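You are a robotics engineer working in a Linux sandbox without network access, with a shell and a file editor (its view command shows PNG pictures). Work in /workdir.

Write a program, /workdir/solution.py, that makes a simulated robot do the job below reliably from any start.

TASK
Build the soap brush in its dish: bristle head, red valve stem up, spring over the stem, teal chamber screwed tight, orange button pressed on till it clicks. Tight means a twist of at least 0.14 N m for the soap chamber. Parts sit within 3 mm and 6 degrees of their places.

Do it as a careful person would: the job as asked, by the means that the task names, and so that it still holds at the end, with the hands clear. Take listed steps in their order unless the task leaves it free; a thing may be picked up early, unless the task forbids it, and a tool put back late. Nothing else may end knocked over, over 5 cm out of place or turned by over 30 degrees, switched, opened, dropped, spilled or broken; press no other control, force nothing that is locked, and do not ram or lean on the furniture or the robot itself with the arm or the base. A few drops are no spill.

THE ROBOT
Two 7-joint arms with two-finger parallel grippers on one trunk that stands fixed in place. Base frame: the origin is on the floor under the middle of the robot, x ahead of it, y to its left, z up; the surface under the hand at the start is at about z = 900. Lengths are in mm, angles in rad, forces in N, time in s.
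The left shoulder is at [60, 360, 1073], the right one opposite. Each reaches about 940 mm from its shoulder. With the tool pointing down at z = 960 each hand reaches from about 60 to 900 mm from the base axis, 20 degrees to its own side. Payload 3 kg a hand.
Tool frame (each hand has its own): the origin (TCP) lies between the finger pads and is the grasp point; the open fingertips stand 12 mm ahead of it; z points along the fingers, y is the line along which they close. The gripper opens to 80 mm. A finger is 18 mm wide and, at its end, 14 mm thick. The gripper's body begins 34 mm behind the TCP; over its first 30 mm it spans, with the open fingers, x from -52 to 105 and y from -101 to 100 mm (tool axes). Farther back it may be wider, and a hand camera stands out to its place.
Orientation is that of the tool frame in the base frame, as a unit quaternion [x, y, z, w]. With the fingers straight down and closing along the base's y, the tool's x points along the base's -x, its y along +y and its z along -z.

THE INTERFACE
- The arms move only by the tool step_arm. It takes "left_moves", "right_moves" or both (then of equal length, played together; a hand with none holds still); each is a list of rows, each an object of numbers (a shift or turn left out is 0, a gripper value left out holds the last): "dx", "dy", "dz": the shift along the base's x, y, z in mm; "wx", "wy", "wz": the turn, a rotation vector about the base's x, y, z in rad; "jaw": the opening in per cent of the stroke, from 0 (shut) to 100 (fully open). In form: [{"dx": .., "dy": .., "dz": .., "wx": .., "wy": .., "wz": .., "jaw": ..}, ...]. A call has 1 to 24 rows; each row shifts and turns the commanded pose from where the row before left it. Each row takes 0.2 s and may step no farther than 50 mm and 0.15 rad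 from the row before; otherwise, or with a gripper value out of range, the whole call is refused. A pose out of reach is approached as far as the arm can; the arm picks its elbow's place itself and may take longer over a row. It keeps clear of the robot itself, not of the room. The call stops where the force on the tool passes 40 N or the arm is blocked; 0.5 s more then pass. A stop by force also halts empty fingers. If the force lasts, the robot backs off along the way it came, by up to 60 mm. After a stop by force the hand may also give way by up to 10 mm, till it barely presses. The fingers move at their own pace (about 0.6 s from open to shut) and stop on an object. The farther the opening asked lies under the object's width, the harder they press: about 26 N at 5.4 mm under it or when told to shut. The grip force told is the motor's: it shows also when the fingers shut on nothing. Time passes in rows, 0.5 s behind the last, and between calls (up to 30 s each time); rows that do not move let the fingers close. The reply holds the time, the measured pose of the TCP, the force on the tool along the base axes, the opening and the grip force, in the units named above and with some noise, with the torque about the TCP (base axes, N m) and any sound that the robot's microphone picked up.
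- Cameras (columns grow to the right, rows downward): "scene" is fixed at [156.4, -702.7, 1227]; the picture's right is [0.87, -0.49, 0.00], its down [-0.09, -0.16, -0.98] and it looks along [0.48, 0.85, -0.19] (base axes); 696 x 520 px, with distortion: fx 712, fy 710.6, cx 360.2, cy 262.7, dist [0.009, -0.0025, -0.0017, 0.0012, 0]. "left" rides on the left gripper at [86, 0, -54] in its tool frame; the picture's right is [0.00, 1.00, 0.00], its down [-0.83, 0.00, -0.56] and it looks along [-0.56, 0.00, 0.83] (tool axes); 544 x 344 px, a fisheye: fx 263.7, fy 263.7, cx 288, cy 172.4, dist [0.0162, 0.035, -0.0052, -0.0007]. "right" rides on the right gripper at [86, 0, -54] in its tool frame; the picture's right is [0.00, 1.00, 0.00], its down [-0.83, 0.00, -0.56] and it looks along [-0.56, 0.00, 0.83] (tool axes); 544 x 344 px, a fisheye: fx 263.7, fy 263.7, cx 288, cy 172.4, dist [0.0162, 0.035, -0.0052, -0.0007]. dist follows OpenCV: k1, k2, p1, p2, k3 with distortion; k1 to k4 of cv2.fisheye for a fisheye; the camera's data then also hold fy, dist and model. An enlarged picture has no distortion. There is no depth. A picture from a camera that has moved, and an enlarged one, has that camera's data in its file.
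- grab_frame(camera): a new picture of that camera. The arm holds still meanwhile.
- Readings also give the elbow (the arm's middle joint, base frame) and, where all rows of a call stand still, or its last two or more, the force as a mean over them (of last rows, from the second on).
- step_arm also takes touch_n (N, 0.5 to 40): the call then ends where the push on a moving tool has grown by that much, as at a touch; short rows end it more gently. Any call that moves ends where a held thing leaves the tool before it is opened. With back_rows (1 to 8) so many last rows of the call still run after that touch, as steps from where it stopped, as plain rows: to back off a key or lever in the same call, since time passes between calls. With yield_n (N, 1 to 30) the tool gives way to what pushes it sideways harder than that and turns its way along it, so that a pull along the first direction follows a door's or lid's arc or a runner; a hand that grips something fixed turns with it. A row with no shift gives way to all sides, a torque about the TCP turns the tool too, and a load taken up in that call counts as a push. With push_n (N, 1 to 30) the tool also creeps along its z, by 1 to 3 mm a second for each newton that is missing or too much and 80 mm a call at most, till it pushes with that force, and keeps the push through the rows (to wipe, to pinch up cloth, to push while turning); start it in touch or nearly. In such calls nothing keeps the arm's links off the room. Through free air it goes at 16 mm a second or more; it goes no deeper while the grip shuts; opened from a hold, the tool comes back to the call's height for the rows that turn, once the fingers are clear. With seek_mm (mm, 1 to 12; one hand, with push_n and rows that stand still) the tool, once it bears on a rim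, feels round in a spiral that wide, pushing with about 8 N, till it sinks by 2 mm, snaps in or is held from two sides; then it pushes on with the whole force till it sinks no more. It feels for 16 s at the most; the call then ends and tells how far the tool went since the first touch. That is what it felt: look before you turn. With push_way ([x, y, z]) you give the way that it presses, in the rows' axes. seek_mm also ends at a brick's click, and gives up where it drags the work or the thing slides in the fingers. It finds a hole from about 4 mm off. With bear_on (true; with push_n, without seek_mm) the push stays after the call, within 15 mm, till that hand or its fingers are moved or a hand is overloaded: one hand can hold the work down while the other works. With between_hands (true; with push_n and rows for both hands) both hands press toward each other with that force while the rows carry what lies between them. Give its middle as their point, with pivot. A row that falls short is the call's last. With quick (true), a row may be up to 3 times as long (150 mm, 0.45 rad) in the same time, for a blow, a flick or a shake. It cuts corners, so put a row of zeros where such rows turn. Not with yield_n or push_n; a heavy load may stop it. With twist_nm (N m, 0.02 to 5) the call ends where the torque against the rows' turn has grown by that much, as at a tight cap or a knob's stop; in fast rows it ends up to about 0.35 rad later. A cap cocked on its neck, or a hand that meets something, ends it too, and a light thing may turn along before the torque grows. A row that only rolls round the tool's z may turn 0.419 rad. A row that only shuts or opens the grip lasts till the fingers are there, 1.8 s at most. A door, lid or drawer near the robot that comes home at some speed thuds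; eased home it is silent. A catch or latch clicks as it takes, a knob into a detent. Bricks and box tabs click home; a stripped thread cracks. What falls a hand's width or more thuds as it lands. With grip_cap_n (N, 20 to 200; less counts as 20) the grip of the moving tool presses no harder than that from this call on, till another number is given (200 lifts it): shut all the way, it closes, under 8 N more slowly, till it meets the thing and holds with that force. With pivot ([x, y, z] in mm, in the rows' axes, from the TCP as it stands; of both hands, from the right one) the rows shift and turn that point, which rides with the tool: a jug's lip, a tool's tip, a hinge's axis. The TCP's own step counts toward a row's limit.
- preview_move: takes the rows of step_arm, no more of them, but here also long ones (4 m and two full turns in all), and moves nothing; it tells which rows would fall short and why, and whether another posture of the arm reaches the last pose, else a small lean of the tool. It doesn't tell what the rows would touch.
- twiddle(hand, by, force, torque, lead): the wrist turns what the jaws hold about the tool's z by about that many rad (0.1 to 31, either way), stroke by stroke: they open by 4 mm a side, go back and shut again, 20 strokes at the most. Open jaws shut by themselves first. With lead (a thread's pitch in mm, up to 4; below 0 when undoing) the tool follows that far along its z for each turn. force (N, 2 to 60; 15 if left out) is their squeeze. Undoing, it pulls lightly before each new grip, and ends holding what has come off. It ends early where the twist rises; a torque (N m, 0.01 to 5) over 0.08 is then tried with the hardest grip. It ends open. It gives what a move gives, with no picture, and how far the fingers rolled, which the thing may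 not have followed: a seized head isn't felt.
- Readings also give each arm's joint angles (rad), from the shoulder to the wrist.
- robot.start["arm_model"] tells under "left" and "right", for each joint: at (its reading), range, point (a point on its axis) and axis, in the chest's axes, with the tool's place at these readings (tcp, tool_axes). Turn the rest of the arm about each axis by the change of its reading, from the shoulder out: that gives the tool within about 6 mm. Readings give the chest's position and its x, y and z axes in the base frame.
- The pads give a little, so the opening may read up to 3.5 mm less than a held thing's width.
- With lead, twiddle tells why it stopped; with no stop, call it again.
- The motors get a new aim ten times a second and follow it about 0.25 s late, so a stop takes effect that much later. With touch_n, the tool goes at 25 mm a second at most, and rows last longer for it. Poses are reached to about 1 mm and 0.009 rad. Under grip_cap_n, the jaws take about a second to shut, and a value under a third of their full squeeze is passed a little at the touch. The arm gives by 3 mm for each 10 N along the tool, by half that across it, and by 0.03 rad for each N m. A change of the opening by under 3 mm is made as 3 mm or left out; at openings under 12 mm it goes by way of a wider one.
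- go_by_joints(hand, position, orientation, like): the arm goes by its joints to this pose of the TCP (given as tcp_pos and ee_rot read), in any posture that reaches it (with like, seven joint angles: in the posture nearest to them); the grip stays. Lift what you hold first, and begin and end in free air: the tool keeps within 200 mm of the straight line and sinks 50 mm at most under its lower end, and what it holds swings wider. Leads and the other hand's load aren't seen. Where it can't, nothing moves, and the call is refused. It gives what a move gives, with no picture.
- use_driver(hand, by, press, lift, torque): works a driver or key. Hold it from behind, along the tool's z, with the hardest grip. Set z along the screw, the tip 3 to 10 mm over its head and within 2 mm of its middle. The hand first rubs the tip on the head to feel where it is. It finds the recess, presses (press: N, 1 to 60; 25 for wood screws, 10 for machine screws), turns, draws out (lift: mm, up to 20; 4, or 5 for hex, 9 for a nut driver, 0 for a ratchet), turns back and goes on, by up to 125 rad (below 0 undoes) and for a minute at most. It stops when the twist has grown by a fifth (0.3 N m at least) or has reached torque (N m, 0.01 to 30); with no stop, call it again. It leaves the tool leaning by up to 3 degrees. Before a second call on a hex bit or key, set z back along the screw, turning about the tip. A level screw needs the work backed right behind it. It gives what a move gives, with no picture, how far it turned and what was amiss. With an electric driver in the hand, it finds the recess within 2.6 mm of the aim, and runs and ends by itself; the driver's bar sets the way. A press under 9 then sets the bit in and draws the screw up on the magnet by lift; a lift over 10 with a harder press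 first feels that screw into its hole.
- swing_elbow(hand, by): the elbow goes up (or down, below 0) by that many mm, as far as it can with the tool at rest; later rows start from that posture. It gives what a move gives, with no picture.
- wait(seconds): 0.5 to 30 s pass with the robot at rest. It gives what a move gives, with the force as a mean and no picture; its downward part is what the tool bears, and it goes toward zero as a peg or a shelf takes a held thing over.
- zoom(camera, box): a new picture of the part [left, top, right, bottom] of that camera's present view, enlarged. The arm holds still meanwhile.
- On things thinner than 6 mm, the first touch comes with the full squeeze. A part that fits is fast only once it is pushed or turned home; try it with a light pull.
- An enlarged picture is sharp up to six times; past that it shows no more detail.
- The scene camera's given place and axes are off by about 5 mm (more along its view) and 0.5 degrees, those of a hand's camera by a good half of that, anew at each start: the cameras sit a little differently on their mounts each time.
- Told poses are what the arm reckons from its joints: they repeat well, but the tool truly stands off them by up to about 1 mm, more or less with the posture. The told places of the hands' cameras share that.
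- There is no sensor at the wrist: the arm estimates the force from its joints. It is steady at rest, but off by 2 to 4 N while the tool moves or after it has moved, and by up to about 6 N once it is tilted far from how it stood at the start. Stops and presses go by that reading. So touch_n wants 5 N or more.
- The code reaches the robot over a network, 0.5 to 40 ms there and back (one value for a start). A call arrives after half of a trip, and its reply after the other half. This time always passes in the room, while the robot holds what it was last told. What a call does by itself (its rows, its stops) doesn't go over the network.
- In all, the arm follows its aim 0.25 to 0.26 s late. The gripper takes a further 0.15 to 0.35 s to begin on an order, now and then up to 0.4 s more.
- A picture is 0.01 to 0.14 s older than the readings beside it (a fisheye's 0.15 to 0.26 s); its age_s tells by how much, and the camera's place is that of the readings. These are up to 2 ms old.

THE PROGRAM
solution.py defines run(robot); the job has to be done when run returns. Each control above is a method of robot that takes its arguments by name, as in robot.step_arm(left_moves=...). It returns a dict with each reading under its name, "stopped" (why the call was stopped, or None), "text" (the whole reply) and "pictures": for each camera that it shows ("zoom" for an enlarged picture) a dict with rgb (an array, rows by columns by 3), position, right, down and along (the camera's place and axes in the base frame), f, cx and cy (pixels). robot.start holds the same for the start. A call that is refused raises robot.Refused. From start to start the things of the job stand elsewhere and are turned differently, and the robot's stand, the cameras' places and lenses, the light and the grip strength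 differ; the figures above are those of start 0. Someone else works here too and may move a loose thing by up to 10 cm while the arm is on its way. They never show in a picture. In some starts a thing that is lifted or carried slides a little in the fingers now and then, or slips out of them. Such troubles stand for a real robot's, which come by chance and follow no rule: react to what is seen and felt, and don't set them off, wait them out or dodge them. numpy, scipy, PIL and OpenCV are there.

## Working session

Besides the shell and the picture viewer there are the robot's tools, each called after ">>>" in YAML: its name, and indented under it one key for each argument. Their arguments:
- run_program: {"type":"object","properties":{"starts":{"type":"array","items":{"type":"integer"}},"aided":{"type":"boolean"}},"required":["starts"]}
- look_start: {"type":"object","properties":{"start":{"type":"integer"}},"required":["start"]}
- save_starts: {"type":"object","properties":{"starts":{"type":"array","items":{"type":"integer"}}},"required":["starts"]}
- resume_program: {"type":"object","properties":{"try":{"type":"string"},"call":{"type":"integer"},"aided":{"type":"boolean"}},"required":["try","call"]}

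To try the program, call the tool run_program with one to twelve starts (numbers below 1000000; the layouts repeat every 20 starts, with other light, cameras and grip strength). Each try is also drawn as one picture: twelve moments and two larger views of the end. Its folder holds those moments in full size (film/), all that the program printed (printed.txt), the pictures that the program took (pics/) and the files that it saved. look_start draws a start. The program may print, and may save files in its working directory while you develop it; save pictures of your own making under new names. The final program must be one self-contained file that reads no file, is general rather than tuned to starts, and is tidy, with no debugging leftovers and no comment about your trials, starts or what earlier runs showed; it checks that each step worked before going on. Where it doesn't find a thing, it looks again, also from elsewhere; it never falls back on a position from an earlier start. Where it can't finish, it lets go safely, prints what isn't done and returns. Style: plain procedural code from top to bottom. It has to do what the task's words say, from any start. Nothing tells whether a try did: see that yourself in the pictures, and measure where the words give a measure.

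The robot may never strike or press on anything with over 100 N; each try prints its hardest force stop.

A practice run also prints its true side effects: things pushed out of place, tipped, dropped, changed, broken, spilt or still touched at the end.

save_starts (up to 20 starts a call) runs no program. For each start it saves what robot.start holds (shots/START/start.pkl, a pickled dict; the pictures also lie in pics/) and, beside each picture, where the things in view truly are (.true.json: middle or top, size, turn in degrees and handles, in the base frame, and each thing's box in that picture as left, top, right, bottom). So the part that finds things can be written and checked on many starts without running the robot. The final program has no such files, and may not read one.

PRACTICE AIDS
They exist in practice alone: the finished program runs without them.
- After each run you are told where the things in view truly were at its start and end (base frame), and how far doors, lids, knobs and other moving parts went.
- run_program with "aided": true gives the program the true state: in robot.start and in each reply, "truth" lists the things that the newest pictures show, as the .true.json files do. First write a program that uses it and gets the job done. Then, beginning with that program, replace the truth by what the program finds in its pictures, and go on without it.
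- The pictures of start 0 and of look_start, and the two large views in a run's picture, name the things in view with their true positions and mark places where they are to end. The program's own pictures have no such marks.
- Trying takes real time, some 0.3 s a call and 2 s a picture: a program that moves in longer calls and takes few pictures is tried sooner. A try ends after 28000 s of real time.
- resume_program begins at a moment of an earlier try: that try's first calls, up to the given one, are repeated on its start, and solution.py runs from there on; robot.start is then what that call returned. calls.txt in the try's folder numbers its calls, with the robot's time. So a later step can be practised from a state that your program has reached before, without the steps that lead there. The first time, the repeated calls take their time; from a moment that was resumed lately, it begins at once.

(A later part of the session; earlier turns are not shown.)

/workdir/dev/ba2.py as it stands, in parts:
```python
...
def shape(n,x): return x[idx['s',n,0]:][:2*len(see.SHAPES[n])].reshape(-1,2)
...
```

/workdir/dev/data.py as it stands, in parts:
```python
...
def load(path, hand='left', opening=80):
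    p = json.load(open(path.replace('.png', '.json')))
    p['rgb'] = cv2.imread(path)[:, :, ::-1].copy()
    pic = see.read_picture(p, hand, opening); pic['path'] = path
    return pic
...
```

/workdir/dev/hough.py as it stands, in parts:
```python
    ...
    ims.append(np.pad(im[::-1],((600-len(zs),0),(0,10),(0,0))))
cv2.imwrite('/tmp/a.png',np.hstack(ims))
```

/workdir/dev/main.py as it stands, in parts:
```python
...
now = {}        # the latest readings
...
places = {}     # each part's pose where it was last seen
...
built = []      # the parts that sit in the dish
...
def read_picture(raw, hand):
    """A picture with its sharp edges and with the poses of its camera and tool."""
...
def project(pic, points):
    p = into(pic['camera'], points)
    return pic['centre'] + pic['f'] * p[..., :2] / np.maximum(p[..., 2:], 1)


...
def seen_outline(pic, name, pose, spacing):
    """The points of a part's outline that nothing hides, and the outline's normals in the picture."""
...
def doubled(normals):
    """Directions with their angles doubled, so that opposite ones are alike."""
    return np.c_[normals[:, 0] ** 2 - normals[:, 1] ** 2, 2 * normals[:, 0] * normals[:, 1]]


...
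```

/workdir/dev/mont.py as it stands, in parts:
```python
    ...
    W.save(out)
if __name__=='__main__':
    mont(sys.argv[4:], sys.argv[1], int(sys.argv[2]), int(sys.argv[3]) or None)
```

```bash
    """The pose after the shift that lays its outline best on edges of like direction, and the score."""
    points, normals = seen_outline(pic, name, pose, min(blur, RADIUS[name] / 5))
    if len(points) < 15:
        return pose, 0.0
    if blur not in pic['cache']:
        field = cv2.GaussianBlur(pic['field'], (0, 0), blur) * blur * 2.5
        pic['cache'][blur] = field / np.maximum(np.linalg.norm(field, axis=2, keepdims=True), 1)
    scores = []
    for some in np.array_split(shifts, len(shifts) // 2000 + 1):
        pixels = project(pic, points + some[:, None]).astype(np.float32)
        found = cv2.remap(pic['cache'][blur], pixels, None, cv2.INTER_LINEAR)
        scores.extend(np.einsum('spk,pk->s', found, doubled(normals)) / len(points))
    return pose_at(shifts[np.argmax(scores)]) @ pose, max(scores)


def refine(pic, name, pose, slack):
    """Fits a pose to the edges; slack is the doubt about its shifts and turns. Also gives the fit's quality."""
    change, middle = np.zeros(6), HEIGHT[name] / 2
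    prior = 1 / np.square(slack)
    for reach in (2.5, 2.0, 1.5, 1.2, 1.2):
        trial = nudged(pose, change, middle)
        points, normals = seen_outline(pic, name, trial, 1.0)
        if len(points) < 30:
            return pose, 0.0
        own, pixels = into(trial, points), project(pic, points)
        distance, nearest = pic['tree'].query(np.c_[pixels, 3 * doubled(normals)])
        trust = pic['weights'][nearest] * np.exp(-0.5 * (distance / reach) ** 2)
        misses = ((pic['edges'][nearest, :2] - pixels) * normals).sum(1)
        slopes = np.array([((project(pic, out_of(nudged(pose, change + step, middle), own)) - pixels) * normals).sum(1)
                           for step in np.eye(6) * 1e-3]) / 1e-3
        change += np.linalg.solve(slopes * trust @ slopes.T + np.diag(prior), slopes * trust @ misses - prior * change)
    return nudged(pose, change, middle), trust.mean()


def view_shifts(pic, pose, across, along):
    """Shifts across and along the line of sight; each is given as (half span, step)."""
    ray = pose[:3, 3] + 15 * UP - pic['camera'][:3, 3]
    ray /= np.linalg.norm(ray)
    down = np.cross(ray, pic['camera'][:3, 0])
    down /= np.linalg.norm(down)
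    return grid(across, across, along) @ [np.cross(down, ray), down, ray]


def fit_upright(pic, name, guess, span, rise=0.0):
    """Fits an upright part within span of the guess and within rise of its height."""
    if rise:
        pose, _ = slide(pic, name, guess, view_shifts(pic, guess, (span, 0.8), (1.3 * rise, 2)), 3.0)
        pose, _ = slide(pic, name, pose, view_shifts(pic, pose, (1, 0.25), (2, 0.5)), 1.2)
    else:
        pose, _ = slide(pic, name, guess, grid((span, 0.7), (span, 0.7), (0, 1)), 3.0)
        pose, _ = slide(pic, name, pose, grid((1.2, 0.2), (1.2, 0.2), (0, 1)), 1.2)
    return refine(pic, name, pose, [2, 2, rise or 0.05, 1e-4, 1e-4, 1e-4])


def fit_held(pic, name, guess):
    """Fits the part in the fingers, which may have slid or turned a little since it was last seen."""
    pose, _ = slide(pic, name, guess, grid((1.4, 0.35), (0.7, 0.35), (0.7, 0.35)) @ pic['tool'][:3, :3].T, 2.0)
    best = refine(pic, name, pose, [0.5, 0.5, 0.5, 0.01, 0.01, 1e-4])
    if best[1] > GOOD_FIT[name] + 0.12:
        return best
    for swing in np.radians([0, -4, 4, -8, 8, -12, 12, -16, 16]):
        pose = nudged(guess, np.r_[0, 0, 0, swing * pic['tool'][:3, 1]], GRIP_HEIGHT[name])
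        pose, _ = slide(pic, name, pose, grid((4, 0.7), (0.7, 0.7), (12, 0.7)) @ pic['tool'][:3, :3].T, 3.0)
        pose, quality = refine(pic, name, pose, [1, 1, 1, 0.03, 0.03, 1e-4])
        if quality > best[1] + 0.03:
            best = pose, quality
    return best


def spot(pic, name, wrong):
    """The likeliest place of a part that stands on the counter, anywhere in the picture, and its quality."""
    eye = pic['camera'][:3, 3]
    spots = grid((500, 1.5), (500, 1.5), (0, 1)) + [eye[0], eye[1], TABLE]
    spots = spots[values_at(pic, tint(pic, name), spots + TINT_HEIGHT[name] * UP) > 0.5]
    for other, pose in places.items():
        if other != name and not (other in built and name == 'dish'):
            spots = spots[np.hypot(*(spots - pose[:3, 3])[:, :2].T) > RADIUS[other]]
    for pose in wrong:
        spots = spots[np.hypot(*(spots - pose[:3, 3])[:, :2].T) > 12]
    tiles = np.round(spots[:, :2] / 40) @ [1000, 1]
    found = []
    for tile in np.unique(tiles):
        chosen = spots[tiles == tile]
        found.append(slide(pic, name, pose_at(chosen.mean(0)), chosen - chosen.mean(0), 2.0))
    fits = [(None, 0.0)]
    for pose, _ in sorted(found, key=lambda f: -f[1])[:3]:
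        pose, _ = slide(pic, name, pose, view_shifts(pic, pose, (2, 0.4), (6, 2)), 1.2)
        fits.append(refine(pic, name, pose, [3, 3, 3, 1e-4, 1e-4, 1e-4]))
    return max(fits, key=lambda f: f[1])


# ---------------------------------------------------------------- moving

def call(name, **arguments):
    reply = getattr(now['robot'], name)(**arguments)
    now.update(reply)
    if reply.get('heard'):
        sounds.append(str(reply['heard']))
    return reply


def tool_pose(hand):
    return pose_at(now[hand + '_tcp_pos'], Rot.from_quat(now[hand + '_ee_rot']))


def tool_turn(yaw, lean=0.0):
    """Fingers down, the camera looking along yaw, and the fingers leaning that way by lean."""
    return Rot.from_euler('ZY', [yaw, -lean]) * Rot.from_quat([0, 1, 0, 0])


def shoulder(hand):
    return np.array([60.0, 360.0 * SIDE[hand], 1073.0])


def bearing(hand, place):
    x, y, _ = place - shoulder(hand)
    return np.arctan2(y, x)


def middle_yaw(hand, place):
    """The yaw at which the last joint is in the middle of its range."""
    return bearing(hand, place) - SIDE[hand] * np.pi / 4


def wrapped(angle):
    return (angle + np.pi) % (2 * np.pi) - np.pi


def yaw_of(hand, tool):
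    middle = middle_yaw(hand, tool[:3, 3])
    return middle + wrapped(np.arctan2(-tool[0, 1], tool[1, 1]) - middle)


def stretch(hand, tool):
    """The distance from shoulder to wrist at this pose of the tool; the straight arm spans 719."""
    flange = tool[:3, 3] - 207 * tool[:3, 2] - shoulder(hand)
    along = flange @ tool[:3, 2]
    return np.hypot(along, np.linalg.norm(flange - along * tool[:3, 2]) - 88)


def play(hand, rows, **options):
    """Plays the rows; returns why they were stopped, or None."""
    for first in range(0, len(rows), 24):
        stopped = call('step_arm', **{hand + '_moves': rows[first:first + 24]}, **options)['stopped']
        if stopped:
            break
    aim[hand] = tool_pose(hand)
    return stopped


def move(hand, goal, step=30.0, touch=None):
    """Moves the tool straight to the goal. With touch, it may end at a touch and tells whether it did."""
    start = aim[hand]
    yaws = yaw_of(hand, start), yaw_of(hand, goal)
    leans = [Rot.from_euler('z', -yaw) * turn_of(pose) for yaw, pose in zip(yaws, (start, goal))]
    lean, shift = (leans[1] * leans[0].inv()).as_rotvec(), goal[:3, 3] - start[:3, 3]
    count = int(max(np.linalg.norm(shift) / step, np.hypot(yaws[1] - yaws[0], np.linalg.norm(lean)) / 0.14)) + 1
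    turns = [Rot.from_euler('z', yaws[0] + t * (yaws[1] - yaws[0])) * Rot.from_rotvec(t * lean) * leans[0]
             for t in np.linspace(0, 1, count + 1)]
    rows = [dict(zip(('dx', 'dy', 'dz', 'wx', 'wy', 'wz'), np.r_[shift / count, (b * a.inv()).as_rotvec()].tolist()))
            for a, b in zip(turns, turns[1:])]
    stopped = play(hand, rows, touch_n=touch) if touch else play(hand, rows + [{}, {}])
    if touch and stopped and 'as was asked' in stopped:
        return True
    miss = goal[:3, 3] - aim[hand][:3, 3]
    if stopped or np.linalg.norm(miss) > 6:
        raise Trouble(f'the {hand} hand did not get there ({stopped or "out of reach"})')
    aim[hand] = pose_at(-miss / 2) @ goal
    return False


def set_jaw(hand, opening):
    if abs(now[hand + '_opening'] - opening) > 3:
        call('step_arm', **{hand + '_moves': [dict(jaw=opening / 0.8)]})


def raised(pose, height):
    return pose_at((height - pose[2, 3]) * UP) @ pose


def top_of(name):
    return skin(name, places[name])[:, 2].max()


def travel(hand, goal, hanging=12.0):
    """Goes to the goal over the tops of all parts; hanging is how far the hand's load reaches below the TCP."""
    other = 'left' if hand == 'right' else 'right'
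    safe = max([TABLE + 52] + [top_of(name) for name in built]) + 14
    park = pose_at([380, 440 * SIDE[other], 1220], tool_turn(0))
    if apart(aim[other], park) > 20:
        if aim[other][2, 3] < safe + 25:
            move(other, raised(aim[other], safe + 30))
        move(other, park, step=45)
    if apart(aim[hand], goal) > 15 or abs(yaw_of(hand, aim[hand]) - yaw_of(hand, goal)) > 0.2:
        level = safe + hanging
        if aim[hand][2, 3] < level - 2:
            move(hand, raised(aim[hand], level))
        if goal[2, 3] < level - 2:
            move(hand, raised(goal, level))
    move(hand, goal)


def snap(hand, points):
    """An enlarged picture of these points from the hand's fisheye camera."""
    lens = now['robot'].start['pictures'][hand]
    x, y, z = into(tool_pose(hand) @ MOUNT, points).T
    off_axis = np.hypot(x, y) + 1e-9
    angle = np.arctan2(off_axis, z)
    bent = angle * np.polyval([*lens['dist'][::-1], 1], angle ** 2)
    pixels = np.c_[x, y] * (lens['f'] * bent / off_axis)[:, None] + [lens['cx'], lens['cy']]
    size = np.array(lens['rgb'].shape[1::-1])
    half = int(np.clip(np.ptp(pixels, axis=0).max() / 2, 55, 125))
    middle = np.clip((pixels.min(0) + pixels.max(0)) / 2, half, size - half).astype(int)
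    reply = call('zoom', camera=hand, box=np.r_[middle - half, middle + half].tolist())
    return read_picture(reply['pictures']['zoom'], hand)


# ---------------------------------------------------------------- finding

def nearest_hand(place):
    """The hand at work, unless the place is much handier for the other one."""
    def effort(hand):
        return max(np.linalg.norm((place - shoulder(hand))[:2]), 720) + 40 * (aim[hand][2, 3] > 1200)
    return min(SIDE, key=effort)


def lookout(hand, place, yaw, height, back=0.0):
    """A pose in reach from which the hand's camera looks at the place."""
    way = np.array([np.cos(yaw), np.sin(yaw), 0])
    tool = raised(pose_at(place - back * way, tool_turn(yaw)), height)
    while stretch(hand, tool) > 700:
        toward = (shoulder(hand) - tool[:3, 3]) * [1, 1, 0]
        tool = pose_at(5 * toward / np.linalg.norm(toward)) @ tool
    return tool


def note_place(name, pose, pic):
    """Keeps a part's new place; whatever is built on the dish has gone along with it."""
    stack = ['dish'] + built
    if name in stack and name in places:
        shift = (pose[:3, 3] - places[name][:3, 3]) * [1, 1, 0]
        if np.linalg.norm(shift) > 5:
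            places.update({other: pose_at(shift) @ places[other] for other in stack})
    places[name], views[name] = pose, pic


def search(names, around, wrong=()):
    """Searches the counter patch by patch, from several sides, till it has seen the named parts."""
    best = {name: 0.0 for name in names}
    for swing in (0.0, -1.2, 0.9, -2.2):
        hand = nearest_hand(around)
        yaw = bearing(hand, around) + SIDE[hand] * swing
        set_jaw(hand, 80) if now[hand + '_grip_force'] < 5 else None
        travel(hand, lookout(hand, around, yaw, TABLE + 240, back=90))
        patches = [around + shift for shift in grid((280, 140), (280, 140), (0, 1))]
        patches = [p for p in patches if into(tool_pose(hand) @ MOUNT, p)[2] > 0.8 * np.linalg.norm(p - (tool_pose(hand) @ MOUNT)[:3, 3])]
        while patches:
            wanted = [name for name in names if best[name] < GOOD_FIT[name] + 0.12]
            if not wanted:
                return
            middle = np.mean([around] + [places[name][:3, 3] for name in names if name not in wanted], axis=0)
            patch = patches.pop(int(np.argmin([np.linalg.norm(p - middle) for p in patches])))
            pic = snap(hand, patch + grid((100, 100), (100, 100), (0, 1)) + 15 * UP)
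            for name in wanted:
                pose, quality = spot(pic, name, wrong)
                if quality > max(best[name], GOOD_FIT[name]):
                    best[name] = quality
                    note_place(name, raised(pose, TABLE), pic)
        if all(best.values()):
            return
    raise Trouble('cannot see the ' + ', '.join(name for name in names if not best[name]))


def look_at(hand, name, span=15.0, rise=0.0):
    """Measures a standing part from where the hand is; tells whether it is about where it was."""
    pic = snap(hand, skin(name, places[name], span + 4))
    pose, quality = fit_upright(pic, name, places[name], span, rise)
    if quality > GOOD_FIT[name]:
        note_place(name, pose, pic)
    return quality > GOOD_FIT[name]


def find_again(name):
    lost = 'dish' if name in built else name
    search([lost], raised(places[lost], TABLE)[:3, 3])
    raise Trouble(f'the {lost} was not where it had been seen')


def calibrate(hand):
    """Finds the camera's true place on the hand: seen from all sides, the dish has to stay where it is."""
    height = max([TABLE + 100] + [top_of(name) + 30 for name in built])
    rows, seen = [], []
    for swing in (0.7, -0.7, -2.0):
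        place = places['dish'][:3, 3]
        travel(hand, lookout(hand, place, bearing(hand, place) + SIDE[hand] * swing, height))
        if not look_at(hand, 'dish', 15, rise=8):
            find_again('dish')
        rows.append(np.c_[np.eye(3)[:, :2], -views['dish']['tool'][:3, :3]])
        seen.append(places['dish'][:3, 3] - TABLE * UP)
        places['dish'] = raised(places['dish'], TABLE)
    rows, seen = np.vstack(rows), np.concatenate(seen)
    answer = np.linalg.lstsq(rows, seen, rcond=None)[0]
    if abs(rows @ answer - seen).max() > 1.0:
        raise Trouble('the dish moved while it was being measured')
    offsets[hand] = answer[2:]
    places['dish'] = pose_at([*answer[:2], TABLE])


# ---------------------------------------------------------------- handling

def room(tool, opening, ignored):
    """The least gap between the hand and the counter or the parts that stand about."""
    points = [skin(name, pose) for name, pose in places.items() if name not in ignored and apart(pose, tool) < 200]
    body = out_of(tool, np.array([[-52, 0, -34], [105, 0, -38]]))[:, 2].min() - TABLE - 18
    return min([body] + [hand_gaps(tool, opening, p).min() for p in points])


def clutter(name, tool, opening):
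    """How much of the counter under the fingertips looked bright, and so may be covered by something."""
    tips = grid((12, 4), (8, 4), (0, 1)) + [0, opening / 2 + 9, 0]
    tips = out_of(tool, np.vstack([tips, -tips])) * [1, 1, 0] + (TABLE + 6) * UP
    return (values_at(views[name], views[name]['rgb'][..., 1], tips) > 110).mean()


def yaws_for(hand, place):
    return middle_yaw(hand, place) + np.radians(np.arange(-150, 151, 15))


def strain(hand, tool, opening, ignored):
    """How ill a pose suits the arm and the things around it; over 100 it won't do."""
    far = max(stretch(hand, tool), stretch(hand, pose_at(50 * UP) @ tool))
    gap = room(tool, opening, ignored)
    off = abs(wrapped(yaw_of(hand, tool) - bearing(hand, tool[:3, 3])))
    return 100 * (far > 708) + max(far - 670, 0) / 8 + 100 * (gap < 2) + max(14 - gap, 0) + off


def plan_release(hand, name, lean):
    place = places[BASE[name]][:3, 3] * [1, 1, 0] + (TABLE + SEAT[name] + GRIP_HEIGHT[name]) * UP
    tools = [pose_at(place, tool_turn(yaw, lean)) for yaw in yaws_for(hand, place)]
    costs = [strain(hand, tool, OPENING[name], [name, 'dish'] + built) for tool in tools]
    return min(costs), tools[int(np.argmin(costs))]


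def plan_grasp(name, barred):
    """The hand, lean and tool pose that suit best both for taking the part and for putting it in."""
    place = out_of(places[name], GRIP_HEIGHT[name] * UP)
    plans = []
    for lean in np.radians([0, 8, -8, 15, -15, 22, -22, -30]):
        for hand in SIDE:
            fixed = 25 * abs(lean) + 3 * (hand not in offsets) + 2 * (aim[hand][2, 3] > 1200)
            if plans and fixed > min(plan[0] for plan in plans):
                continue
            fixed += plan_release(hand, name, lean)[0]
            for yaw in yaws_for(hand, place):
                tool = pose_at(place, tool_turn(yaw, lean))
                cost = fixed + strain(hand, tool, OPENING[name], [name])
                cost += 12 * clutter(name, tool, OPENING[name]) * (place[2] < TABLE + 32)
                cost += sum(20 * np.cos(yaw - bad) ** 2 for bad in barred)
                plans.append((cost, hand, lean, tool))
    cost, hand, lean, tool = min(plans, key=lambda plan: plan[0])
    if cost > 100:
        raise Trouble(f'no hand can get at the {name}')
    return hand, lean, tool


def holds(hand, name):
    return -4.5 < now[hand + '_opening'] - GRIP_WIDTH[name] < 2


def pick(name, barred):
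    """Takes a standing part. Gives the hand, its lean and the part's pose in the tool's frame."""
    hand, lean, tool = plan_grasp(name, barred)
    if hand not in offsets:
        calibrate(hand)
    set_jaw(hand, OPENING[name])
    above = (HEIGHT[name] - GRIP_HEIGHT[name] + 30) * UP
    travel(hand, pose_at(above) @ tool)
    if not look_at(hand, name):
        find_again(name)
    tool[:3, 3] = out_of(places[name], GRIP_HEIGHT[name] * UP)
    move(hand, pose_at(above - 10 * UP) @ tool)
    if move(hand, tool, step=5, touch=7) and aim[hand][2, 3] > tool[2, 3] + 2:
        barred.append(yaw_of(hand, tool))
        raise Trouble(f'the fingers met something beside the {name}')
    set_jaw(hand, 0)
    if not holds(hand, name):
        raise Trouble(f'the fingers did not close on the {name}')
    held = np.linalg.inv(tool_pose(hand)) @ places[name]
    held[:3, 3] -= [0, out_of(held, GRIP_HEIGHT[name] * UP)[1], 0]
    return hand, lean, held


def aligned(held, tool, foot):
    """The tool's pose, turned as little as can be, that has the held part upright with its foot there."""
    axis = (tool @ held)[:3, 2]
    turned = pose_at(0, Rot.align_vectors([UP], [axis])[0]) @ tool
    return pose_at(foot - (turned @ held)[:3, 3]) @ turned


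def put(hand, name, lean, held):
    """Carries the held part to the brush and lowers it into its place; it is still held afterwards."""
    base = BASE[name]
    hover = max(top_of(other) for other in ['dish'] + built) + 22
    for _ in range(6):
        tool = aligned(held, plan_release(hand, name, lean)[1], raised(places[base], hover)[:3, 3])
        travel(hand, tool, hanging=tool[2, 3] - hover)
        places[name] = tool_pose(hand) @ held
        pic = snap(hand, np.vstack([skin(name, places[name], 4), skin(base, places[base], 6)]))
        places[name], quality = fit_held(pic, name, pic['tool'] @ held)
        if quality > GOOD_FIT[name]:
            held = np.linalg.inv(pic['tool']) @ places[name]
        target, quality = fit_upright(pic, base, places[base], 12)
        if quality < GOOD_FIT[base]:
            del places[name]
            search(['dish'], places['dish'][:3, 3])
            continue
        moved = apart(target, places[base])
        note_place(base, target, pic)
        if moved > 5:
            continue
        seat = aligned(held, tool, raised(target, TABLE + SEAT[name])[:3, 3])
        move(hand, pose_at((hover - 17 - TABLE - SEAT[name]) * UP) @ seat)
        move(hand, pose_at(-3 * UP) @ seat, step=3, touch=6)
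        places[name] = tool_pose(hand) @ held
        if places[name][2, 3] < TABLE + SEAT[name] + (8 if name == 'button' else 2.5):
            return
        move(hand, raised(aim[hand], tool[2, 3]))
    raise Trouble(f'the {name} does not go in')


def let_go(hand, name):
    set_jaw(hand, OPENING[name])
    move(hand, raised(aim[hand], top_of(name) + 28))


def grip_chamber(hand, yaw, height=32):
    tool = pose_at(out_of(places['chamber'], height * UP), tool_turn(yaw))
    set_jaw(hand, OPENING['chamber'])
    travel(hand, raised(tool, top_of(built[-1]) + 18))
    if move(hand, tool, step=5, touch=7) and aim[hand][2, 3] > tool[2, 3] + 2:
        raise Trouble('the fingers met something beside the chamber')
    set_jaw(hand, 0)
    if not holds(hand, 'chamber'):
        raise Trouble('the fingers did not close on the chamber')


def upright_hand():
    place = places['dish'][:3, 3]
    hand = min(SIDE, key=lambda h: max(stretch(h, pose_at(place + 110 * UP, tool_turn(0))), 660) + 20 * (aim[h][2, 3] > 1200))
    if hand not in offsets:
        calibrate(hand)
    return hand


def inspect(hand, name, rise=0.0):
    """Goes to look at a part of the brush."""
    place = places[name][:3, 3]
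    height = max(top_of(other) for other in ['dish'] + built) + 28
    if apart(aim[hand], places[name]) > 20 or abs(aim[hand][2, 3] - height) > 15:
        travel(hand, lookout(hand, place, bearing(hand, place), height))
    if not look_at(hand, name, 12, rise):
        find_again(name)


def screw():
    """Screws the chamber down, pressing the head into the dish so that it does not turn along."""
    hand = upright_hand()
    inspect(hand, 'chamber', rise=4)
    left = (places['chamber'][2, 3] - TABLE - SEAT['chamber']) / THREAD_PITCH + THREAD_TURNS
    start = middle_yaw(hand, places['chamber'][:3, 3]) + 2.3
    grip_chamber(hand, start)
    stops = 0
    for stroke in range(8):
        if left > 0.3:
            angle = min(4.4, (left - 0.1) * 2 * np.pi)
            play(hand, [{}] * 3 + [dict(wz=-angle / 20)] * 20, push_n=10)
            left -= angle / (2 * np.pi)
        else:
            while stops < 2 and yaw_of(hand, aim[hand]) > start - 3.2:
                play(hand, [{}] * 5, push_n=25)
                stopped = play(hand, [dict(wz=-0.05)] * 24, push_n=25, twist_nm=0.22)
                stops = stops + 1 if stopped else 0
        play(hand, [{}] * 5, push_n=1)
        set_jaw(hand, OPENING['chamber'])
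        if stops == 2:
            break
        move(hand, pose_at(aim[hand][:3, 3], tool_turn(start)))
        set_jaw(hand, 0)
    let_go(hand, 'chamber')
    inspect(hand, 'chamber', rise=8)
    if stops < 2 or places['chamber'][2, 3] > TABLE + SEAT['chamber'] - THREAD_TURNS * THREAD_PITCH + 1.5:
        raise Trouble('the chamber is not tight')


def centre():
    """Sets the brush back into the dish's middle where it has crept away from there."""
    hand = upright_hand()
    for _ in range(3):
        inspect(hand, 'dish')
        inspect(hand, 'chamber')
        shift = (places['dish'][:3, 3] - places['chamber'][:3, 3]) * [1, 1, 0]
        if np.linalg.norm(shift) < 1.3:
            return
        grip_chamber(hand, bearing(hand, places['dish'][:3, 3]), 42 if 'button' in built else 32)
        goal = pose_at(shift) @ aim[hand]
        move(hand, pose_at(3 * UP) @ aim[hand])
        move(hand, pose_at(3 * UP) @ goal)
        move(hand, pose_at(-4 * UP) @ goal, step=2, touch=6)
        for name in built:
            places[name] = pose_at(shift) @ places[name]
        let_go(hand, built[-1])
    raise Trouble('the brush is off the middle of its dish')


def press():
    """Presses the button home with the shut fingertips."""
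    hand = upright_hand()
    inspect(hand, 'button', rise=4)
    place = places['button'][:3, 3]
    tool = pose_at(raised(places['button'], TABLE + SEAT['button'] + HEIGHT['button'] + 12)[:3, 3], tool_turn(bearing(hand, place)))
    travel(hand, pose_at(14 * UP) @ tool)
    set_jaw(hand, 0)
    for force in (6, 12, 20):
        move(hand, pose_at(-8 * UP) @ tool, step=1.5, touch=force)
        move(hand, pose_at(14 * UP) @ tool)
        if any('snap' in sound for sound in sounds):
            return
    raise Trouble('the button did not click')


def install(name, barred):
    hand, lean, held = pick(name, barred)
    put(hand, name, lean, held)
    let_go(hand, name)
    built.append(name)
    if not look_at(hand, name, 8, rise=0 if name == 'spring' else 5):
        built.pop()
        raise Trouble(f'the {name} is not in its place')


def persist(step, *arguments):
    for attempt in range(6):
        try:
            return step(*arguments)
        except Trouble as trouble:
            print(f'Trying again: {trouble}.')
            for hand in SIDE:
                if aim[hand][2, 3] < TABLE + 130:
                    set_jaw(hand, 80)
                    move(hand, raised(aim[hand], TABLE + 135))
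    raise Trouble(f'gave up on {step.__name__}{arguments}')


def run(robot):
    now.update(robot.start, robot=robot)
    aim.update({hand: tool_pose(hand) for hand in SIDE})
    ahead = raised((aim['left'] + aim['right']) / 2, TABLE)[:3, 3] + [30, 0, 0]
    try:
        persist(search, list(SHAPES), ahead)
        for name in BASE:
            persist(install, name, [])
            if name == 'chamber':
                persist(screw)
                persist(centre)
        if not any('snap' in sound for sound in sounds):
            persist(press)
        persist(centre)
        print('The brush is built.')
    except Trouble as trouble:
        print(f'Not done: {trouble}.')
    for hand in SIDE:
        if aim[hand][2, 3] < TABLE + 200:
            move(hand, lookout(hand, aim[hand][:3, 3], yaw_of(hand, aim[hand]), TABLE + 250))
EOF
cat > dev/wrap.py <<'EOF'


# ================= development logging =================
import time as _time, pickle as _pickle
np.set_printoptions(precision=1, suppress=True, linewidth=200)
_N = dict(dish='brush dish', head='bristle head', valve='brush valve', spring='valve spring', chamber='soap chamber', button='push button')
_T, _S, _LOG = {}, dict(n=0, last=''), []
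def _tr(n):
    t = _T.get(_N[n])
    return f"[{t['centre'][0]:.0f} {t['centre'][1]:.0f} {t['foot_top_z'][0]:.0f}-{t['foot_top_z'][1]:.0f} t{t['tilt']}]" if t else '?'
_call = call
def call(name, **kw):
    r = _call(name, **kw); _S['n'] += 1
    if name == 'zoom':
        _T.update({t['name']: t for t in r.get('truth', [])})
        return r
    h = 'left' if 'left_moves' in kw or kw.get('hand') == 'left' else 'right'
    rows = kw.get(h + '_moves', [])
    opts = {k: v for k, v in kw.items() if not k.endswith('moves')}
    tp = tool_pose(h)
    print(f"  {_S['n']:3d} t{r['clock']:.0f} {h[0]} n{len(rows)} {opts or ''} {np.array(r[h+'_tcp_pos'])} yaw{np.degrees(yaw_of(h, tp)):.0f} lean{180 - tilt_of(tp):.1f} o{r[h+'_opening']} F{np.array(r[h+'_ft_force'])} Tz{r[h+'_wrist_torque'][2]}",
          ('STOP ' + r['stopped'][:110]) if r['stopped'] else '', ('HEARD ' + str(r['heard'])) if r.get('heard') else '')
    return r
def _fitlog(f):
    def g(pic, name, *a, **k):
        t0 = _time.process_time(); before = {n: p.copy() for n, p in places.items()}
        out = f(pic, name, *a, **k); pose, q = out[:2]
        if pose is not None and (f.__name__ != 'spot' or q > 0.3):
            mid = out_of(pose, HEIGHT[name] / 2 * UP)
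            extra = f"held {(np.linalg.inv(pic['tool']) @ pose)[:3, 3]} guess {(np.linalg.inv(pic['tool']) @ a[0])[:3, 3]}" if f.__name__ == 'fit_held' else ''
            print(f"  {_S['n']:3d}   {f.__name__} {name} q{q:.2f} [{mid[0]:.1f} {mid[1]:.1f} {pose[2, 3]:.1f} t{tilt_of(pose):.1f}] true {_tr(name)} {extra} {_time.process_time() - t0:.1f}s")
        _LOG.append(dict(n=_S['n'], f=f.__name__, name=name, args=a, kw=k, pose=pose, q=q, places=before, built=list(built), camera=pic['camera'], tool=pic['tool'], opening=pic['opening'], truth=dict(_T)))
        return out
    return g
for _f in ('fit_upright', 'fit_held', 'spot', 'fit_loose'):
    if _f in globals(): globals()[_f] = _fitlog(globals()[_f])
def _steplog(f):
    def g(*a, **k):
        print('>>', f.__name__, *[x for x in a if isinstance(x, (str, float))])
        out = f(*a, **k)
        if f.__name__ == 'calibrate': print('   offsets', offsets)
        return out
    g.__name__ = f.__name__
    return g
for _f in ('search', 'calibrate', 'pick', 'put', 'screw', 'centre', 'press', 'stand_up'):
    if _f in globals(): globals()[_f] = _steplog(globals()[_f])
_run = run
def run(robot):
    try:
        _run(robot)
    finally:
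        _pickle.dump(_LOG, open('fits.pkl', 'wb'))
        print('CPU', _time.process_time(), 'SOUNDS', sounds)
        print('END', ' '.join(n + _tr(n) for n in _N))
EOF
cat dev/main.py dev/wrap.py > solution.py && python3 -c "import solution"
```

```text
(no output)
```

>>> run_program:
  starts: [1]
  aided: true

```text
start 1: the program ran to its end; ended at 149 s after 104 calls; force stops 0; side effects: none; picture: runs/016_start1/film.png
truly, at the start (base frame, mm): brush dish middle [434.0, 64.0, 908.0], turned 136.0 degrees; bristle head middle [352.0, 139.0, 923.0], turned -10.0 degrees; brush valve middle [528.0, 94.0, 922.0], turned -121.0 degrees; valve spring middle [609.0, 5.0, 912.0], turned -18.0 degrees; soap chamber middle [539.0, -137.0, 926.0], turned -112.0 degrees; push button middle [510.0, -23.0, 912.0], turned 55.0 degrees; kitchen scale tare button middle [584.0, 118.0, 919.0], slid to -0.0 (shut 0.0, open 2.0); kitchen scale middle [601.0, 219.0, 909.0], turned -42.0 degrees; kitchen roll middle [750.0, 424.0, 1024.0], turned -45.0 degrees; dish cloth middle [755.0, 16.0, 904.0], its own corners [[621.0, 16.0, 903.0], [755.0, -118.0, 904.0], [886.0, 18.0, 903.0], [755.0, 146.0, 903.0]], 100% lying open; mug of coffee middle [902.0, -138.0, 947.0], turned -75.0 degrees; milk jug middle [799.0, 269.0, 950.0], turned -135.0 degrees
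truly, at the end (base frame, mm): brush dish middle [434.0, 64.0, 908.0], turned 136.0 degrees; bristle head middle [435.0, 64.0, 928.0], turned -11.0 degrees; brush valve middle [435.0, 65.0, 961.0], turned -130.0 degrees; valve spring middle [609.0, 5.0, 912.0], turned -18.0 degrees; soap chamber middle [539.0, -137.0, 926.0], turned -112.0 degrees; push button middle [510.0, -23.0, 912.0], turned 55.0 degrees; kitchen scale tare button middle [584.0, 118.0, 919.0], slid to -0.0 (shut 0.0, open 2.0); kitchen scale middle [601.0, 219.0, 909.0], turned -42.0 degrees; dish cloth middle [755.0, 16.0, 904.0], its own corners [[621.0, 16.0, 903.0], [755.0, -118.0, 904.0], [886.0, 18.0, 903.0], [755.0, 146.0, 903.0]], 100% lying open; blender speed dial middle [861.0, 111.0, 985.0], turned to 0.0 degrees (shut 0.0, open 120.0); milk jug middle [799.0, 269.0, 950.0], turned -135.0 degrees; blender jug middle [944.0, 159.0, 1153.0], turned -45.0 degrees; blender middle [926.0, 177.0, 975.0], turned -45.0 degrees; kitchen roll middle [750.0, 424.0, 1024.0], turned -45.0 degrees; mug of coffee middle [902.0, -138.0, 947.0], turned -75.0 degrees
truly, parts that move: kitchen scale tare button slides from 0 (shut) to 2 (open) mm: -0 at the start, -0 to -0 on the way, -0 at the end; blender speed dial turns from 0 (shut) to 120 (open) degrees: 0 at the start, 0 to 0 on the way, 0 at the end; dial turns from 0 (shut) to 355 (open) degrees: 0 at the start, 0 to 0 on the way, 0 at the end
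ng
   81 t120 l n1  [ 538.1   51.5 1140.3] yaw-33 lean0.3 o32.4 F[ 1.   1.3 -0.7] Tz0.27  
   82 t122 l n8  [ 615.7    1.8 1009.2] yaw-3 lean0.4 o32.4 F[ 0.9  1.3 -0.9] Tz0.21  
   83 t124 l n4  [615.4   2.1 954.1] yaw-3 lean0.4 o32.4 F[1.9 0.3 0.9] Tz0.16  
   84   fit_upright spring q0.37 [609.3 4.2 900.0 t0.0] true [609 5 900-924 t0]  0.0s
>> search
   85 t125 l n1  [615.4   2.2 954.2] yaw-3 lean0.4 o79.9 F[1.9 0.4 1. ] Tz0.16  
   86 t126 l n4  [ 615.5    2.3 1009.7] yaw-3 lean0.4 o79.9 F[0.5 1.6 0.8] Tz0.07  
   87 t129 l n8  [ 539.5   50.2 1140. ] yaw-33 lean0.2 o79.9 F[ 1.9  1.5 -1.2] Tz0.27  
   88   spot spring q0.73 [614.0 2.2 889.0 t0.0] true [609 5 900-924 t0]  0.2s
Trying again: the spring was not where it had been seen.
>> pick spring
   89 t130 l n1  [ 539.6   50.1 1139.9] yaw-33 lean0.2 o31.6 F[ 1.9  1.5 -1.2] Tz0.26  
   90 t132 l n8  [ 614.3    2.2 1009.3] yaw-3 lean0.4 o31.6 F[ 2.5  0.5 -1.5] Tz0.05  
   91 t134 l n4  [614.2   1.7 954.3] yaw-3 lean0.4 o31.6 F[ 0.3  0.7 -1.4] Tz0.08  
   92   fit_upright spring q0.35 [609.5 4.2 900.0 t0.0] true [609 5 900-924 t0]  0.1s
>> search
   93 t135 l n1  [614.2   1.7 954.4] yaw-3 lean0.3 o79.9 F[ 0.7  0.9 -1.8] Tz0.1  
   94 t136 l n4  [ 614.2    1.9 1009.9] yaw-3 lean0.4 o79.9 F[ 0.8  0.6 -0.5] Tz0.09  
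   95 t139 l n8  [ 538.4   51.5 1139.3] yaw-33 lean0.3 o79.9 F[ 1.4  1.2 -1.1] Tz0.08  
   96   spot spring q0.65 [614.1 2.9 889.4 t0.0] true [609 5 900-924 t0]  0.3s
Trying again: the spring was not where it had been seen.
>> pick spring
   97 t140 l n1  [ 538.7   51.2 1140.1] yaw-33 lean0.3 o32.1 F[ 1.6  1.7 -0.8] Tz0.06  
   98 t143 l n8  [ 614.4    2.7 1009.9] yaw-3 lean0.3 o32.1 F[ 1.4 -0.2 -0.1] Tz0.04  
   99 t144 l n4  [613.5   2.9 953.8] yaw-3 lean0.2 o32.1 F[ 1.7  0.8 -0.6] Tz0.1  
  100   fit_upright spring q0.36 [609.4 4.1 900.0 t0.0] true [609 5 900-924 t0]  0.1s
>> search
  101 t146 l n1  [613.5   2.9 953.9] yaw-3 lean0.2 o79.4 F[ 1.7  0.8 -0.5] Tz0.1  
  102 t147 l n4  [ 614.1    2.6 1009.5] yaw-3 lean0.2 o79.4 F[ 1.1  2.6 -1. ] Tz0.0  
  103 t149 l n8  [ 537.9   51.2 1139.2] yaw-33 lean0.1 o79.4 F[ 1.1  2.  -1.7] Tz-0.01  
  104   spot spring q0.73 [615.4 1.9 887.6 t0.0] true [609 5 900-924 t0]  0.2s
Trying again: the spring was not where it had been seen.
Not done: gave up on install('spring', []).
CPU 39.104038112 SOUNDS []
END dish[434 64 900-916 t0] head[435 64 905-951 t0] valve[435 65 939-983 t0] spring[609 5 900-924 t0] chamber[539 -137 900-952 t0] button[510 -23 900-923 t0]
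```

```bash
cd /workdir && head -95 runs/016_start1/printed.txt | cut -c1-190; cat > dev/rp.py <<'EOF'
"""replay helpers: load fits of a run"""
import sys, json, pickle, glob, numpy as np, cv2
sys.path.insert(0,'dev')
import main as M
np.set_printoptions(precision=2,suppress=True,linewidth=200)
NAMES = dict(dish='brush dish', head='bristle head', valve='brush valve', spring='valve spring', chamber='soap chamber', button='push button')
def fits(d): 
    L=pickle.load(open(d+'/fits.pkl','rb'))
    for l in L: l['dir']=d
    return L
def pic_of(l):
    f=f"{l['dir']}/pics/{l['n']:03d}_zoom.png"; raw=json.load(open(f[:-3]+'json')); raw['rgb']=cv2.imread(f)[:,:,::-1].copy()
    M.now['left_opening']=l['opening']; pic=M.read_picture(raw,'left'); pic['camera']=l['camera']
    M.places.clear(); M.places.update(l['places']); M.built[:]=l['built']
    return pic
def draw(pic, name, pose, scale=3, crop=True):
    im = cv2.resize(pic['rgb'][:, :, ::-1], None, fx=scale, fy=scale, interpolation=cv2.INTER_CUBIC)
    P, N = M.seen_outline(pic, name, pose, 1.0)
    if not len(P): return im
    px=M.project(pic,P); d,i=pic['tree'].query(np.c_[px,3*M.doubled(N)]); t=pic['weights'][i]*np.exp(-.5*(d/1.2)**2)
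    for (u, v), w in zip(px, t):
        cv2.circle(im, (int((u + .5) * scale * 4), int((v + .5) * scale * 4)), 8, (0, 255, 0) if w > .3 else (255, 0, 255), -1, cv2.LINE_AA, 2)
    if crop:
        a=px*scale; c=(a.min(0)+a.max(0))/2; h=(a.max(0)-a.min(0)).max()/2+20*scale
        im=cv2.getRectSubPix(im,(int(2*h),int(2*h)),tuple(map(float,c)))
    return im
def sheet(ims, out='/tmp/a.png', cols=4, size=420, labels=None):
    cols=min(cols,len(ims))
    W = np.zeros((size * ((len(ims) + cols - 1) // cols), size * cols, 3), np.uint8)
    for k, im in enumerate(ims):
        t = cv2.resize(im, (size, size), interpolation=cv2.INTER_AREA if im.shape[0]>size else cv2.INTER_CUBIC)
        if labels: cv2.putText(t, labels[k], (3, 14), cv2.FONT_HERSHEY_SIMPLEX, .45, (0, 255, 255), 1)
        W[k // cols * size:(k // cols + 1) * size, k % cols * size:(k % cols + 1) * size] = t
    cv2.imwrite(out, W)
if __name__=='__main__':
    ims=[];lab=[]
    for a in sys.argv[1:]:
        if a.startswith('runs'): L=fits(a); continue
        n,_,name=a.partition(':'); crop=not n.endswith('f'); n=int(n.rstrip('f'))
        for l in L:
            if l['n']==n and l['pose'] is not None and (not name or l['name']==name):
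                ims.append(draw(pic_of(l),l['name'],l['pose'],crop=crop)); lab.append(f"{l['dir'][5:]} {n} {l['name']} {l['q']:.2f}")
    sheet(ims,labels=lab)
EOF
python3 dev/rp.py runs/016_start1 84 92 88 84f
```

```text
>> search
    1 t2 r n9  [ 379.7 -439.8 1219.8] yaw-0 lean0.1 o79.9 F[0.6 0.1 0.8] Tz-0.03  
    2 t4 l n8  [ 458.7   35.1 1140.5] yaw-39 lean0.2 o79.9 F[ 1.   0.8 -1.3] Tz0.09  
    3   spot dish q0.58 [435.2 66.1 895.7 t0.0] true [434 64 900-916 t0]  1.6s
    3   spot valve q0.70 [529.2 95.8 896.0 t0.0] true [528 94 900-944 t0]  0.2s
    3   spot spring q0.67 [617.6 4.6 887.4 t0.0] true [609 5 900-924 t0]  0.3s
    3   spot chamber q0.60 [541.2 -135.9 894.8 t0.0] true [539 -137 900-952 t0]  0.7s
    3   spot button q0.91 [512.0 -21.6 895.2 t0.0] true [510 -23 900-923 t0]  0.2s
   17 t34 l n11  [ 556.6   64.3 1140. ] yaw-108 lean0.2 o79.9 F[ 0.7  1.7 -2. ] Tz0.05  
   20   spot head q0.54 [353.0 138.0 895.3 t0.0] true [352 139 900-946 t0]  1.5s
>> pick head
>> calibrate left
   21 t43 l n16  [434.6  65.3 999.7] yaw2 lean0.0 o79.9 F[ 1.3  2.  -1.4] Tz0.05  
   22   fit_upright dish q0.68 [434.6 66.1 895.3 t0.0] true [434 64 900-916 t0]  0.4s
   23 t46 l n13  [434.5  65.  999.8] yaw-78 lean0.2 o79.9 F[ 1.   1.5 -1.8] Tz0.2  
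   24   fit_upright dish q0.63 [435.2 63.5 895.5 t0.0] true [434 64 900-916 t0]  0.4s
   25 t50 l n12  [ 435.4   63.8 1000.4] yaw-153 lean0.2 o79.9 F[ 1.1  0.6 -0.5] Tz0.18  
   26   fit_upright dish q0.61 [433.4 62.7 895.4 t0.0] true [434 64 900-916 t0]  0.3s
   offsets {'left': array([ 1.1, -1.5, -4.6])}
   27 t51 l n1  [ 435.4   63.7 1000.4] yaw-153 lean0.2 o75.9 F[ 1.1  0.7 -0.5] Tz0.18  
   28 t55 l n17  [353.4 138.5 977.5] yaw-37 lean0.2 o75.9 F[ 2.9  1.6 -0.7] Tz0.11  
   29 t56 l n3  [352.7 138.1 975.7] yaw-37 lean0.2 o75.9 F[ 2.6  0.5 -1.5] Tz0.11  
   30   fit_upright head q0.62 [352.0 139.1 900.2 t0.0] true [352 139 900-946 t0]  0.2s
   31 t58 l n3  [351.8 139.1 966.1] yaw-37 lean0.2 o75.9 F[-0.8  1.2 -0.3] Tz0.19  
   32 t60 l n7 {'touch_n': 7} [351.7 139.8 933.1] yaw-37 lean0.1 o75.9 F[ 1.5  0.4 -1.3] Tz0.1  
   33 t61 l n1  [351.8 139.8 933.2] yaw-37 lean0.1 o52.7 F[ 1.6  0.3 -1.4] Tz0.12  
>> put left head 0.0
   34 t63 l n5  [351.5 139.4 999.1] yaw-37 lean0.1 o52.7 F[ 1.2  1.3 -0.5] Tz0.17  
   35 t64 l n6  [433.   64.4 998.6] yaw-38 lean0.2 o52.7 F[ 0.5  1.8 -2. ] Tz0.16  
   36 t66 l n3  [433.6  64.4 971.3] yaw-39 lean0.2 o52.7 F[ 0.7  0.2 -0.9] Tz0.04  
   37   fit_held head q0.54 [433.8 63.9 938.8 t0.2] true [434 64 938-984 t0] held [ 0.1 -0.2 33. ] guess [-0.6  0.1 33. ] 0.1s
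   37   fit_upright dish q0.64 [433.6 64.2 900.1 t0.0] true [434 64 900-916 t0]  0.1s
   38 t67 l n3  [433.3  64.6 954.3] yaw-39 lean0.7 o52.7 F[-1.7  0.5 -1.8] Tz0.12  
   39 t69 l n7 {'touch_n': 6} [434.2  64.4 938.5] yaw-39 lean0.7 o52.7 F[ 1.1 -0.2  0.8] Tz0.18 STOP stopped in row 7 (left hand): the force on the tool changed by as much as was asked; the 
   40 t70 l n1  [434.2  64.5 938.5] yaw-39 lean0.7 o75.6 F[1.1 0.1 0.7] Tz0.19  
   41 t72 l n4  [433.5  64.7 979.5] yaw-39 lean0.6 o75.6 F[-0.1  0.9 -1.3] Tz0.05  
   42   fit_upright head q0.59 [434.7 64.4 905.5 t0.2] true [435 65 905-951 t0]  0.2s
>> pick valve
   43 t74 l n1  [433.6  64.7 979.5] yaw-39 lean0.6 o31.9 F[-0.1  0.9 -1.2] Tz0.04  
   44 t75 l n6  [528.3  96.  977.7] yaw-29 lean0.2 o31.9 F[ 1.   1.9 -1.7] Tz0.27  
   45 t76 l n3  [529.5  95.5 973.8] yaw-29 lean0.2 o31.9 F[ 1.8  0.  -0.1] Tz0.28  
   46   fit_upright valve q0.68 [527.8 93.5 900.0 t0.0] true [528 94 900-944 t0]  0.1s
   47 t78 l n3  [527.7  93.2 964.1] yaw-29 lean0.2 o31.9 F[1.6 0.9 0.3] Tz0.33  
   48 t79 l n6 {'touch_n': 7} [527.8  93.7 935. ] yaw-29 lean0.2 o31.9 F[ 0.9  1.9 -1.1] Tz0.14  
   49 t80 l n1  [527.8  93.7 934.9] yaw-29 lean0.2 o7.3 F[ 1.  2. -1.] Tz0.13  
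>> put left valve 0.0
   50 t82 l n5  [ 527.5   93.8 1001.1] yaw-29 lean0.2 o7.3 F[ 2.9  0.6 -2.1] Tz0.06  
   51 t84 l n6  [ 434.6   64.3 1009. ] yaw-38 lean0.5 o7.3 F[ 2.5  0.6 -1.9] Tz0.18  
   52   fit_held valve q0.58 [434.8 64.5 974.5 t0.3] true [435 65 974-1018 t0] held [ 0.2 -0.4 34.8] guess [-0.1 -0.1 34.9] 0.0s
   52   fit_upright head q0.50 [434.5 64.8 905.5 t0.2] true [435 65 905-951 t0]  0.1s
   53 t85 l n3  [434.6  64.7 991. ] yaw-38 lean0.7 o7.3 F[ 0.9  1.1 -1.3] Tz0.06  
   54 t87 l n7 {'touch_n': 6} [434.8  64.9 973.8] yaw-38 lean0.7 o7.3 F[1.9 1.6 0.3] Tz0.11 STOP stopped in row 7 (left hand): the force on the tool changed by as much as was asked; the comm
   55 t88 l n1  [434.7  64.9 973.7] yaw-38 lean0.7 o32.4 F[1.9 1.5 0. ] Tz0.1  
   56 t89 l n4  [ 434.5   64.8 1010.6] yaw-38 lean0.7 o32.4 F[ 1.1 -0.2 -0.9] Tz0.02  
   57   fit_upright valve q0.65 [434.8 65.0 939.6 t0.1] true [435 65 939-983 t0]  0.1s
>> pick spring
   58 t92 l n9  [ 617.1    4.7 1009.1] yaw-2 lean0.3 o32.4 F[ 1.1  1.3 -0.9] Tz0.1  
   59 t93 l n4  [617.3   4.7 954. ] yaw-2 lean0.3 o32.4 F[ 1.5  0.5 -1. ] Tz0.08  
   60   fit_upright spring q0.36 [609.3 4.3 900.0 t0.0] true [609 5 900-924 t0]  0.1s
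>> search
   61 t95 l n1  [617.3   4.7 954.1] yaw-2 lean0.3 o79.9 F[ 1.6  0.6 -1. ] Tz0.07  
   62 t96 l n4  [ 617.5    4.5 1009.6] yaw-2 lean0.3 o79.9 F[ 0.8  1.8 -1.9] Tz0.05  
   63 t98 l n8  [ 541.9   53.3 1140.2] yaw-32 lean0.2 o79.9 F[ 1.   1.7 -1. ] Tz0.16  
   64   spot spring q0.78 [614.8 2.3 889.0 t0.0] true [609 5 900-924 t0]  0.3s
Trying again: the spring was not where it had been seen.
>> pick spring
   65 t100 l n1  [ 541.8   53.2 1140.1] yaw-32 lean0.3 o32.4 F[ 1.   1.7 -1.1] Tz0.16  
   66 t102 l n8  [ 614.7    2.3 1009.4] yaw-3 lean0.0 o32.4 F[ 0.5  2.2 -2.1] Tz0.07  
   67 t103 l n4  [614.5   2.2 954. ] yaw-3 lean0.1 o32.4 F[ 0.6  1.4 -1.3] Tz0.08  
   68   fit_upright spring q0.34 [609.4 4.3 900.0 t0.0] true [609 5 900-924 t0]  0.1s
>> search
   69 t105 l n1  [615.3   2.7 954.1] yaw-3 lean0.1 o79.7 F[ 1.   0.6 -1. ] Tz0.08  
   70 t106 l n4  [ 614.8    2.5 1009.3] yaw-3 lean0.1 o79.7 F[ 0.8  0.5 -0.5] Tz0.13  
   71 t108 l n8  [ 539.    51.  1139.7] yaw-32 lean0.2 o79.7 F[ 0.9 -0.1 -2. ] Tz0.0  
   72   spot spring q0.73 [614.0 2.9 889.7 t0.0] true [609 5 900-924 t0]  0.2s
Trying again: the spring was not where it had been seen.
>> pick spring
   73 t110 l n1  [ 539.1   50.9 1139.7] yaw-33 lean0.2 o31.9 F[ 0.8 -0.2 -1.7] Tz0.0  
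   74 t112 l n8  [ 614.1    2.9 1010.1] yaw-3 lean0.4 o31.9 F[ 2.2  1.  -0.2] Tz0.06  
   75 t114 l n4  [614.9   3.  954.4] yaw-3 lean0.4 o31.9 F[ 1.5  1.1 -1.6] Tz0.0  
   76   fit_upright spring q0.37 [611.2 4.1 900.0 t0.0] true [609 5 900-924 t0]  0.1s
>> search
   77 t115 l n1  [614.3   3.  954.1] yaw-3 lean0.4 o79.9 F[ 1.2  1.3 -1.7] Tz0.04  
   78 t116 l n4  [ 614.4    2.8 1009.3] yaw-3 lean0.4 o79.9 F[ 1.2 -0.5 -1.3] Tz-0.03  
   79 t118 l n8  [ 538.    51.6 1140.3] yaw-33 lean0.3 o79.9 F[ 0.9  1.2 -0.6] Tz0.27  
   80   spot spring q0.73 [615.5 2.1 887.4 t0.0] true [609 5 900-924 t0]  0.2s
Trying again: the spring was not where it had been seen.
>> pick spring
   81 t120 l n1  [ 538.1   51.5 1140.3] yaw-33 lean0.3 o32.4 F[ 1.   1.3 -0.7] Tz0.27  
   82 t122 l n8  [ 615.7    1.8 1009.2] yaw-3 lean0.4 o32.4 F[ 0.9  1.3 -0.9] Tz0.21  
   83 t124 l n4  [615.4   2.1 954.1] yaw-3 lean0.4 o32.4 F[1.9 0.3 0.9] Tz0.16  
   84   fit_upright spring q0.37 [609.3 4.2 900.0 t0.0] true [609 5 900-924 t0]  0.0s
>> search
   85 t125 l n1  [615.4   2.2 954.2] yaw-3 lean0.4 o79.9 F[1.9 0.4 1. ] Tz0.16  
   86 t126 l n4  [ 615.5    2.3 1009.7] yaw-3 lean0.4 o79.9 F[0.5 1.6 0.8] Tz0.07  Traceback (most recent call last):
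  File "/workdir/dev/rp.py", line 42, in <module>
    ims.append(draw(pic_of(l),l['name'],l['pose'],crop=crop)); lab.append(f"{l['dir'][5:]} {n} {l['name']} {l['q']:.2f}")
                    ~~~~~~^^^
  File "/workdir/dev/rp.py", line 12, in pic_of
    f=f"{l['dir']}/pics/{l['n']:03d}_zoom.png"; raw=json.load(open(f[:-3]+'json')); raw['rgb']=cv2.imread(f)[:,:,::-1].copy()
                                                              ~~~~^^^^^^^^^^^^^^^
FileNotFoundError: [Errno 2] No such file or directory: 'runs/016_start1/pics/084_zoom.json'
```

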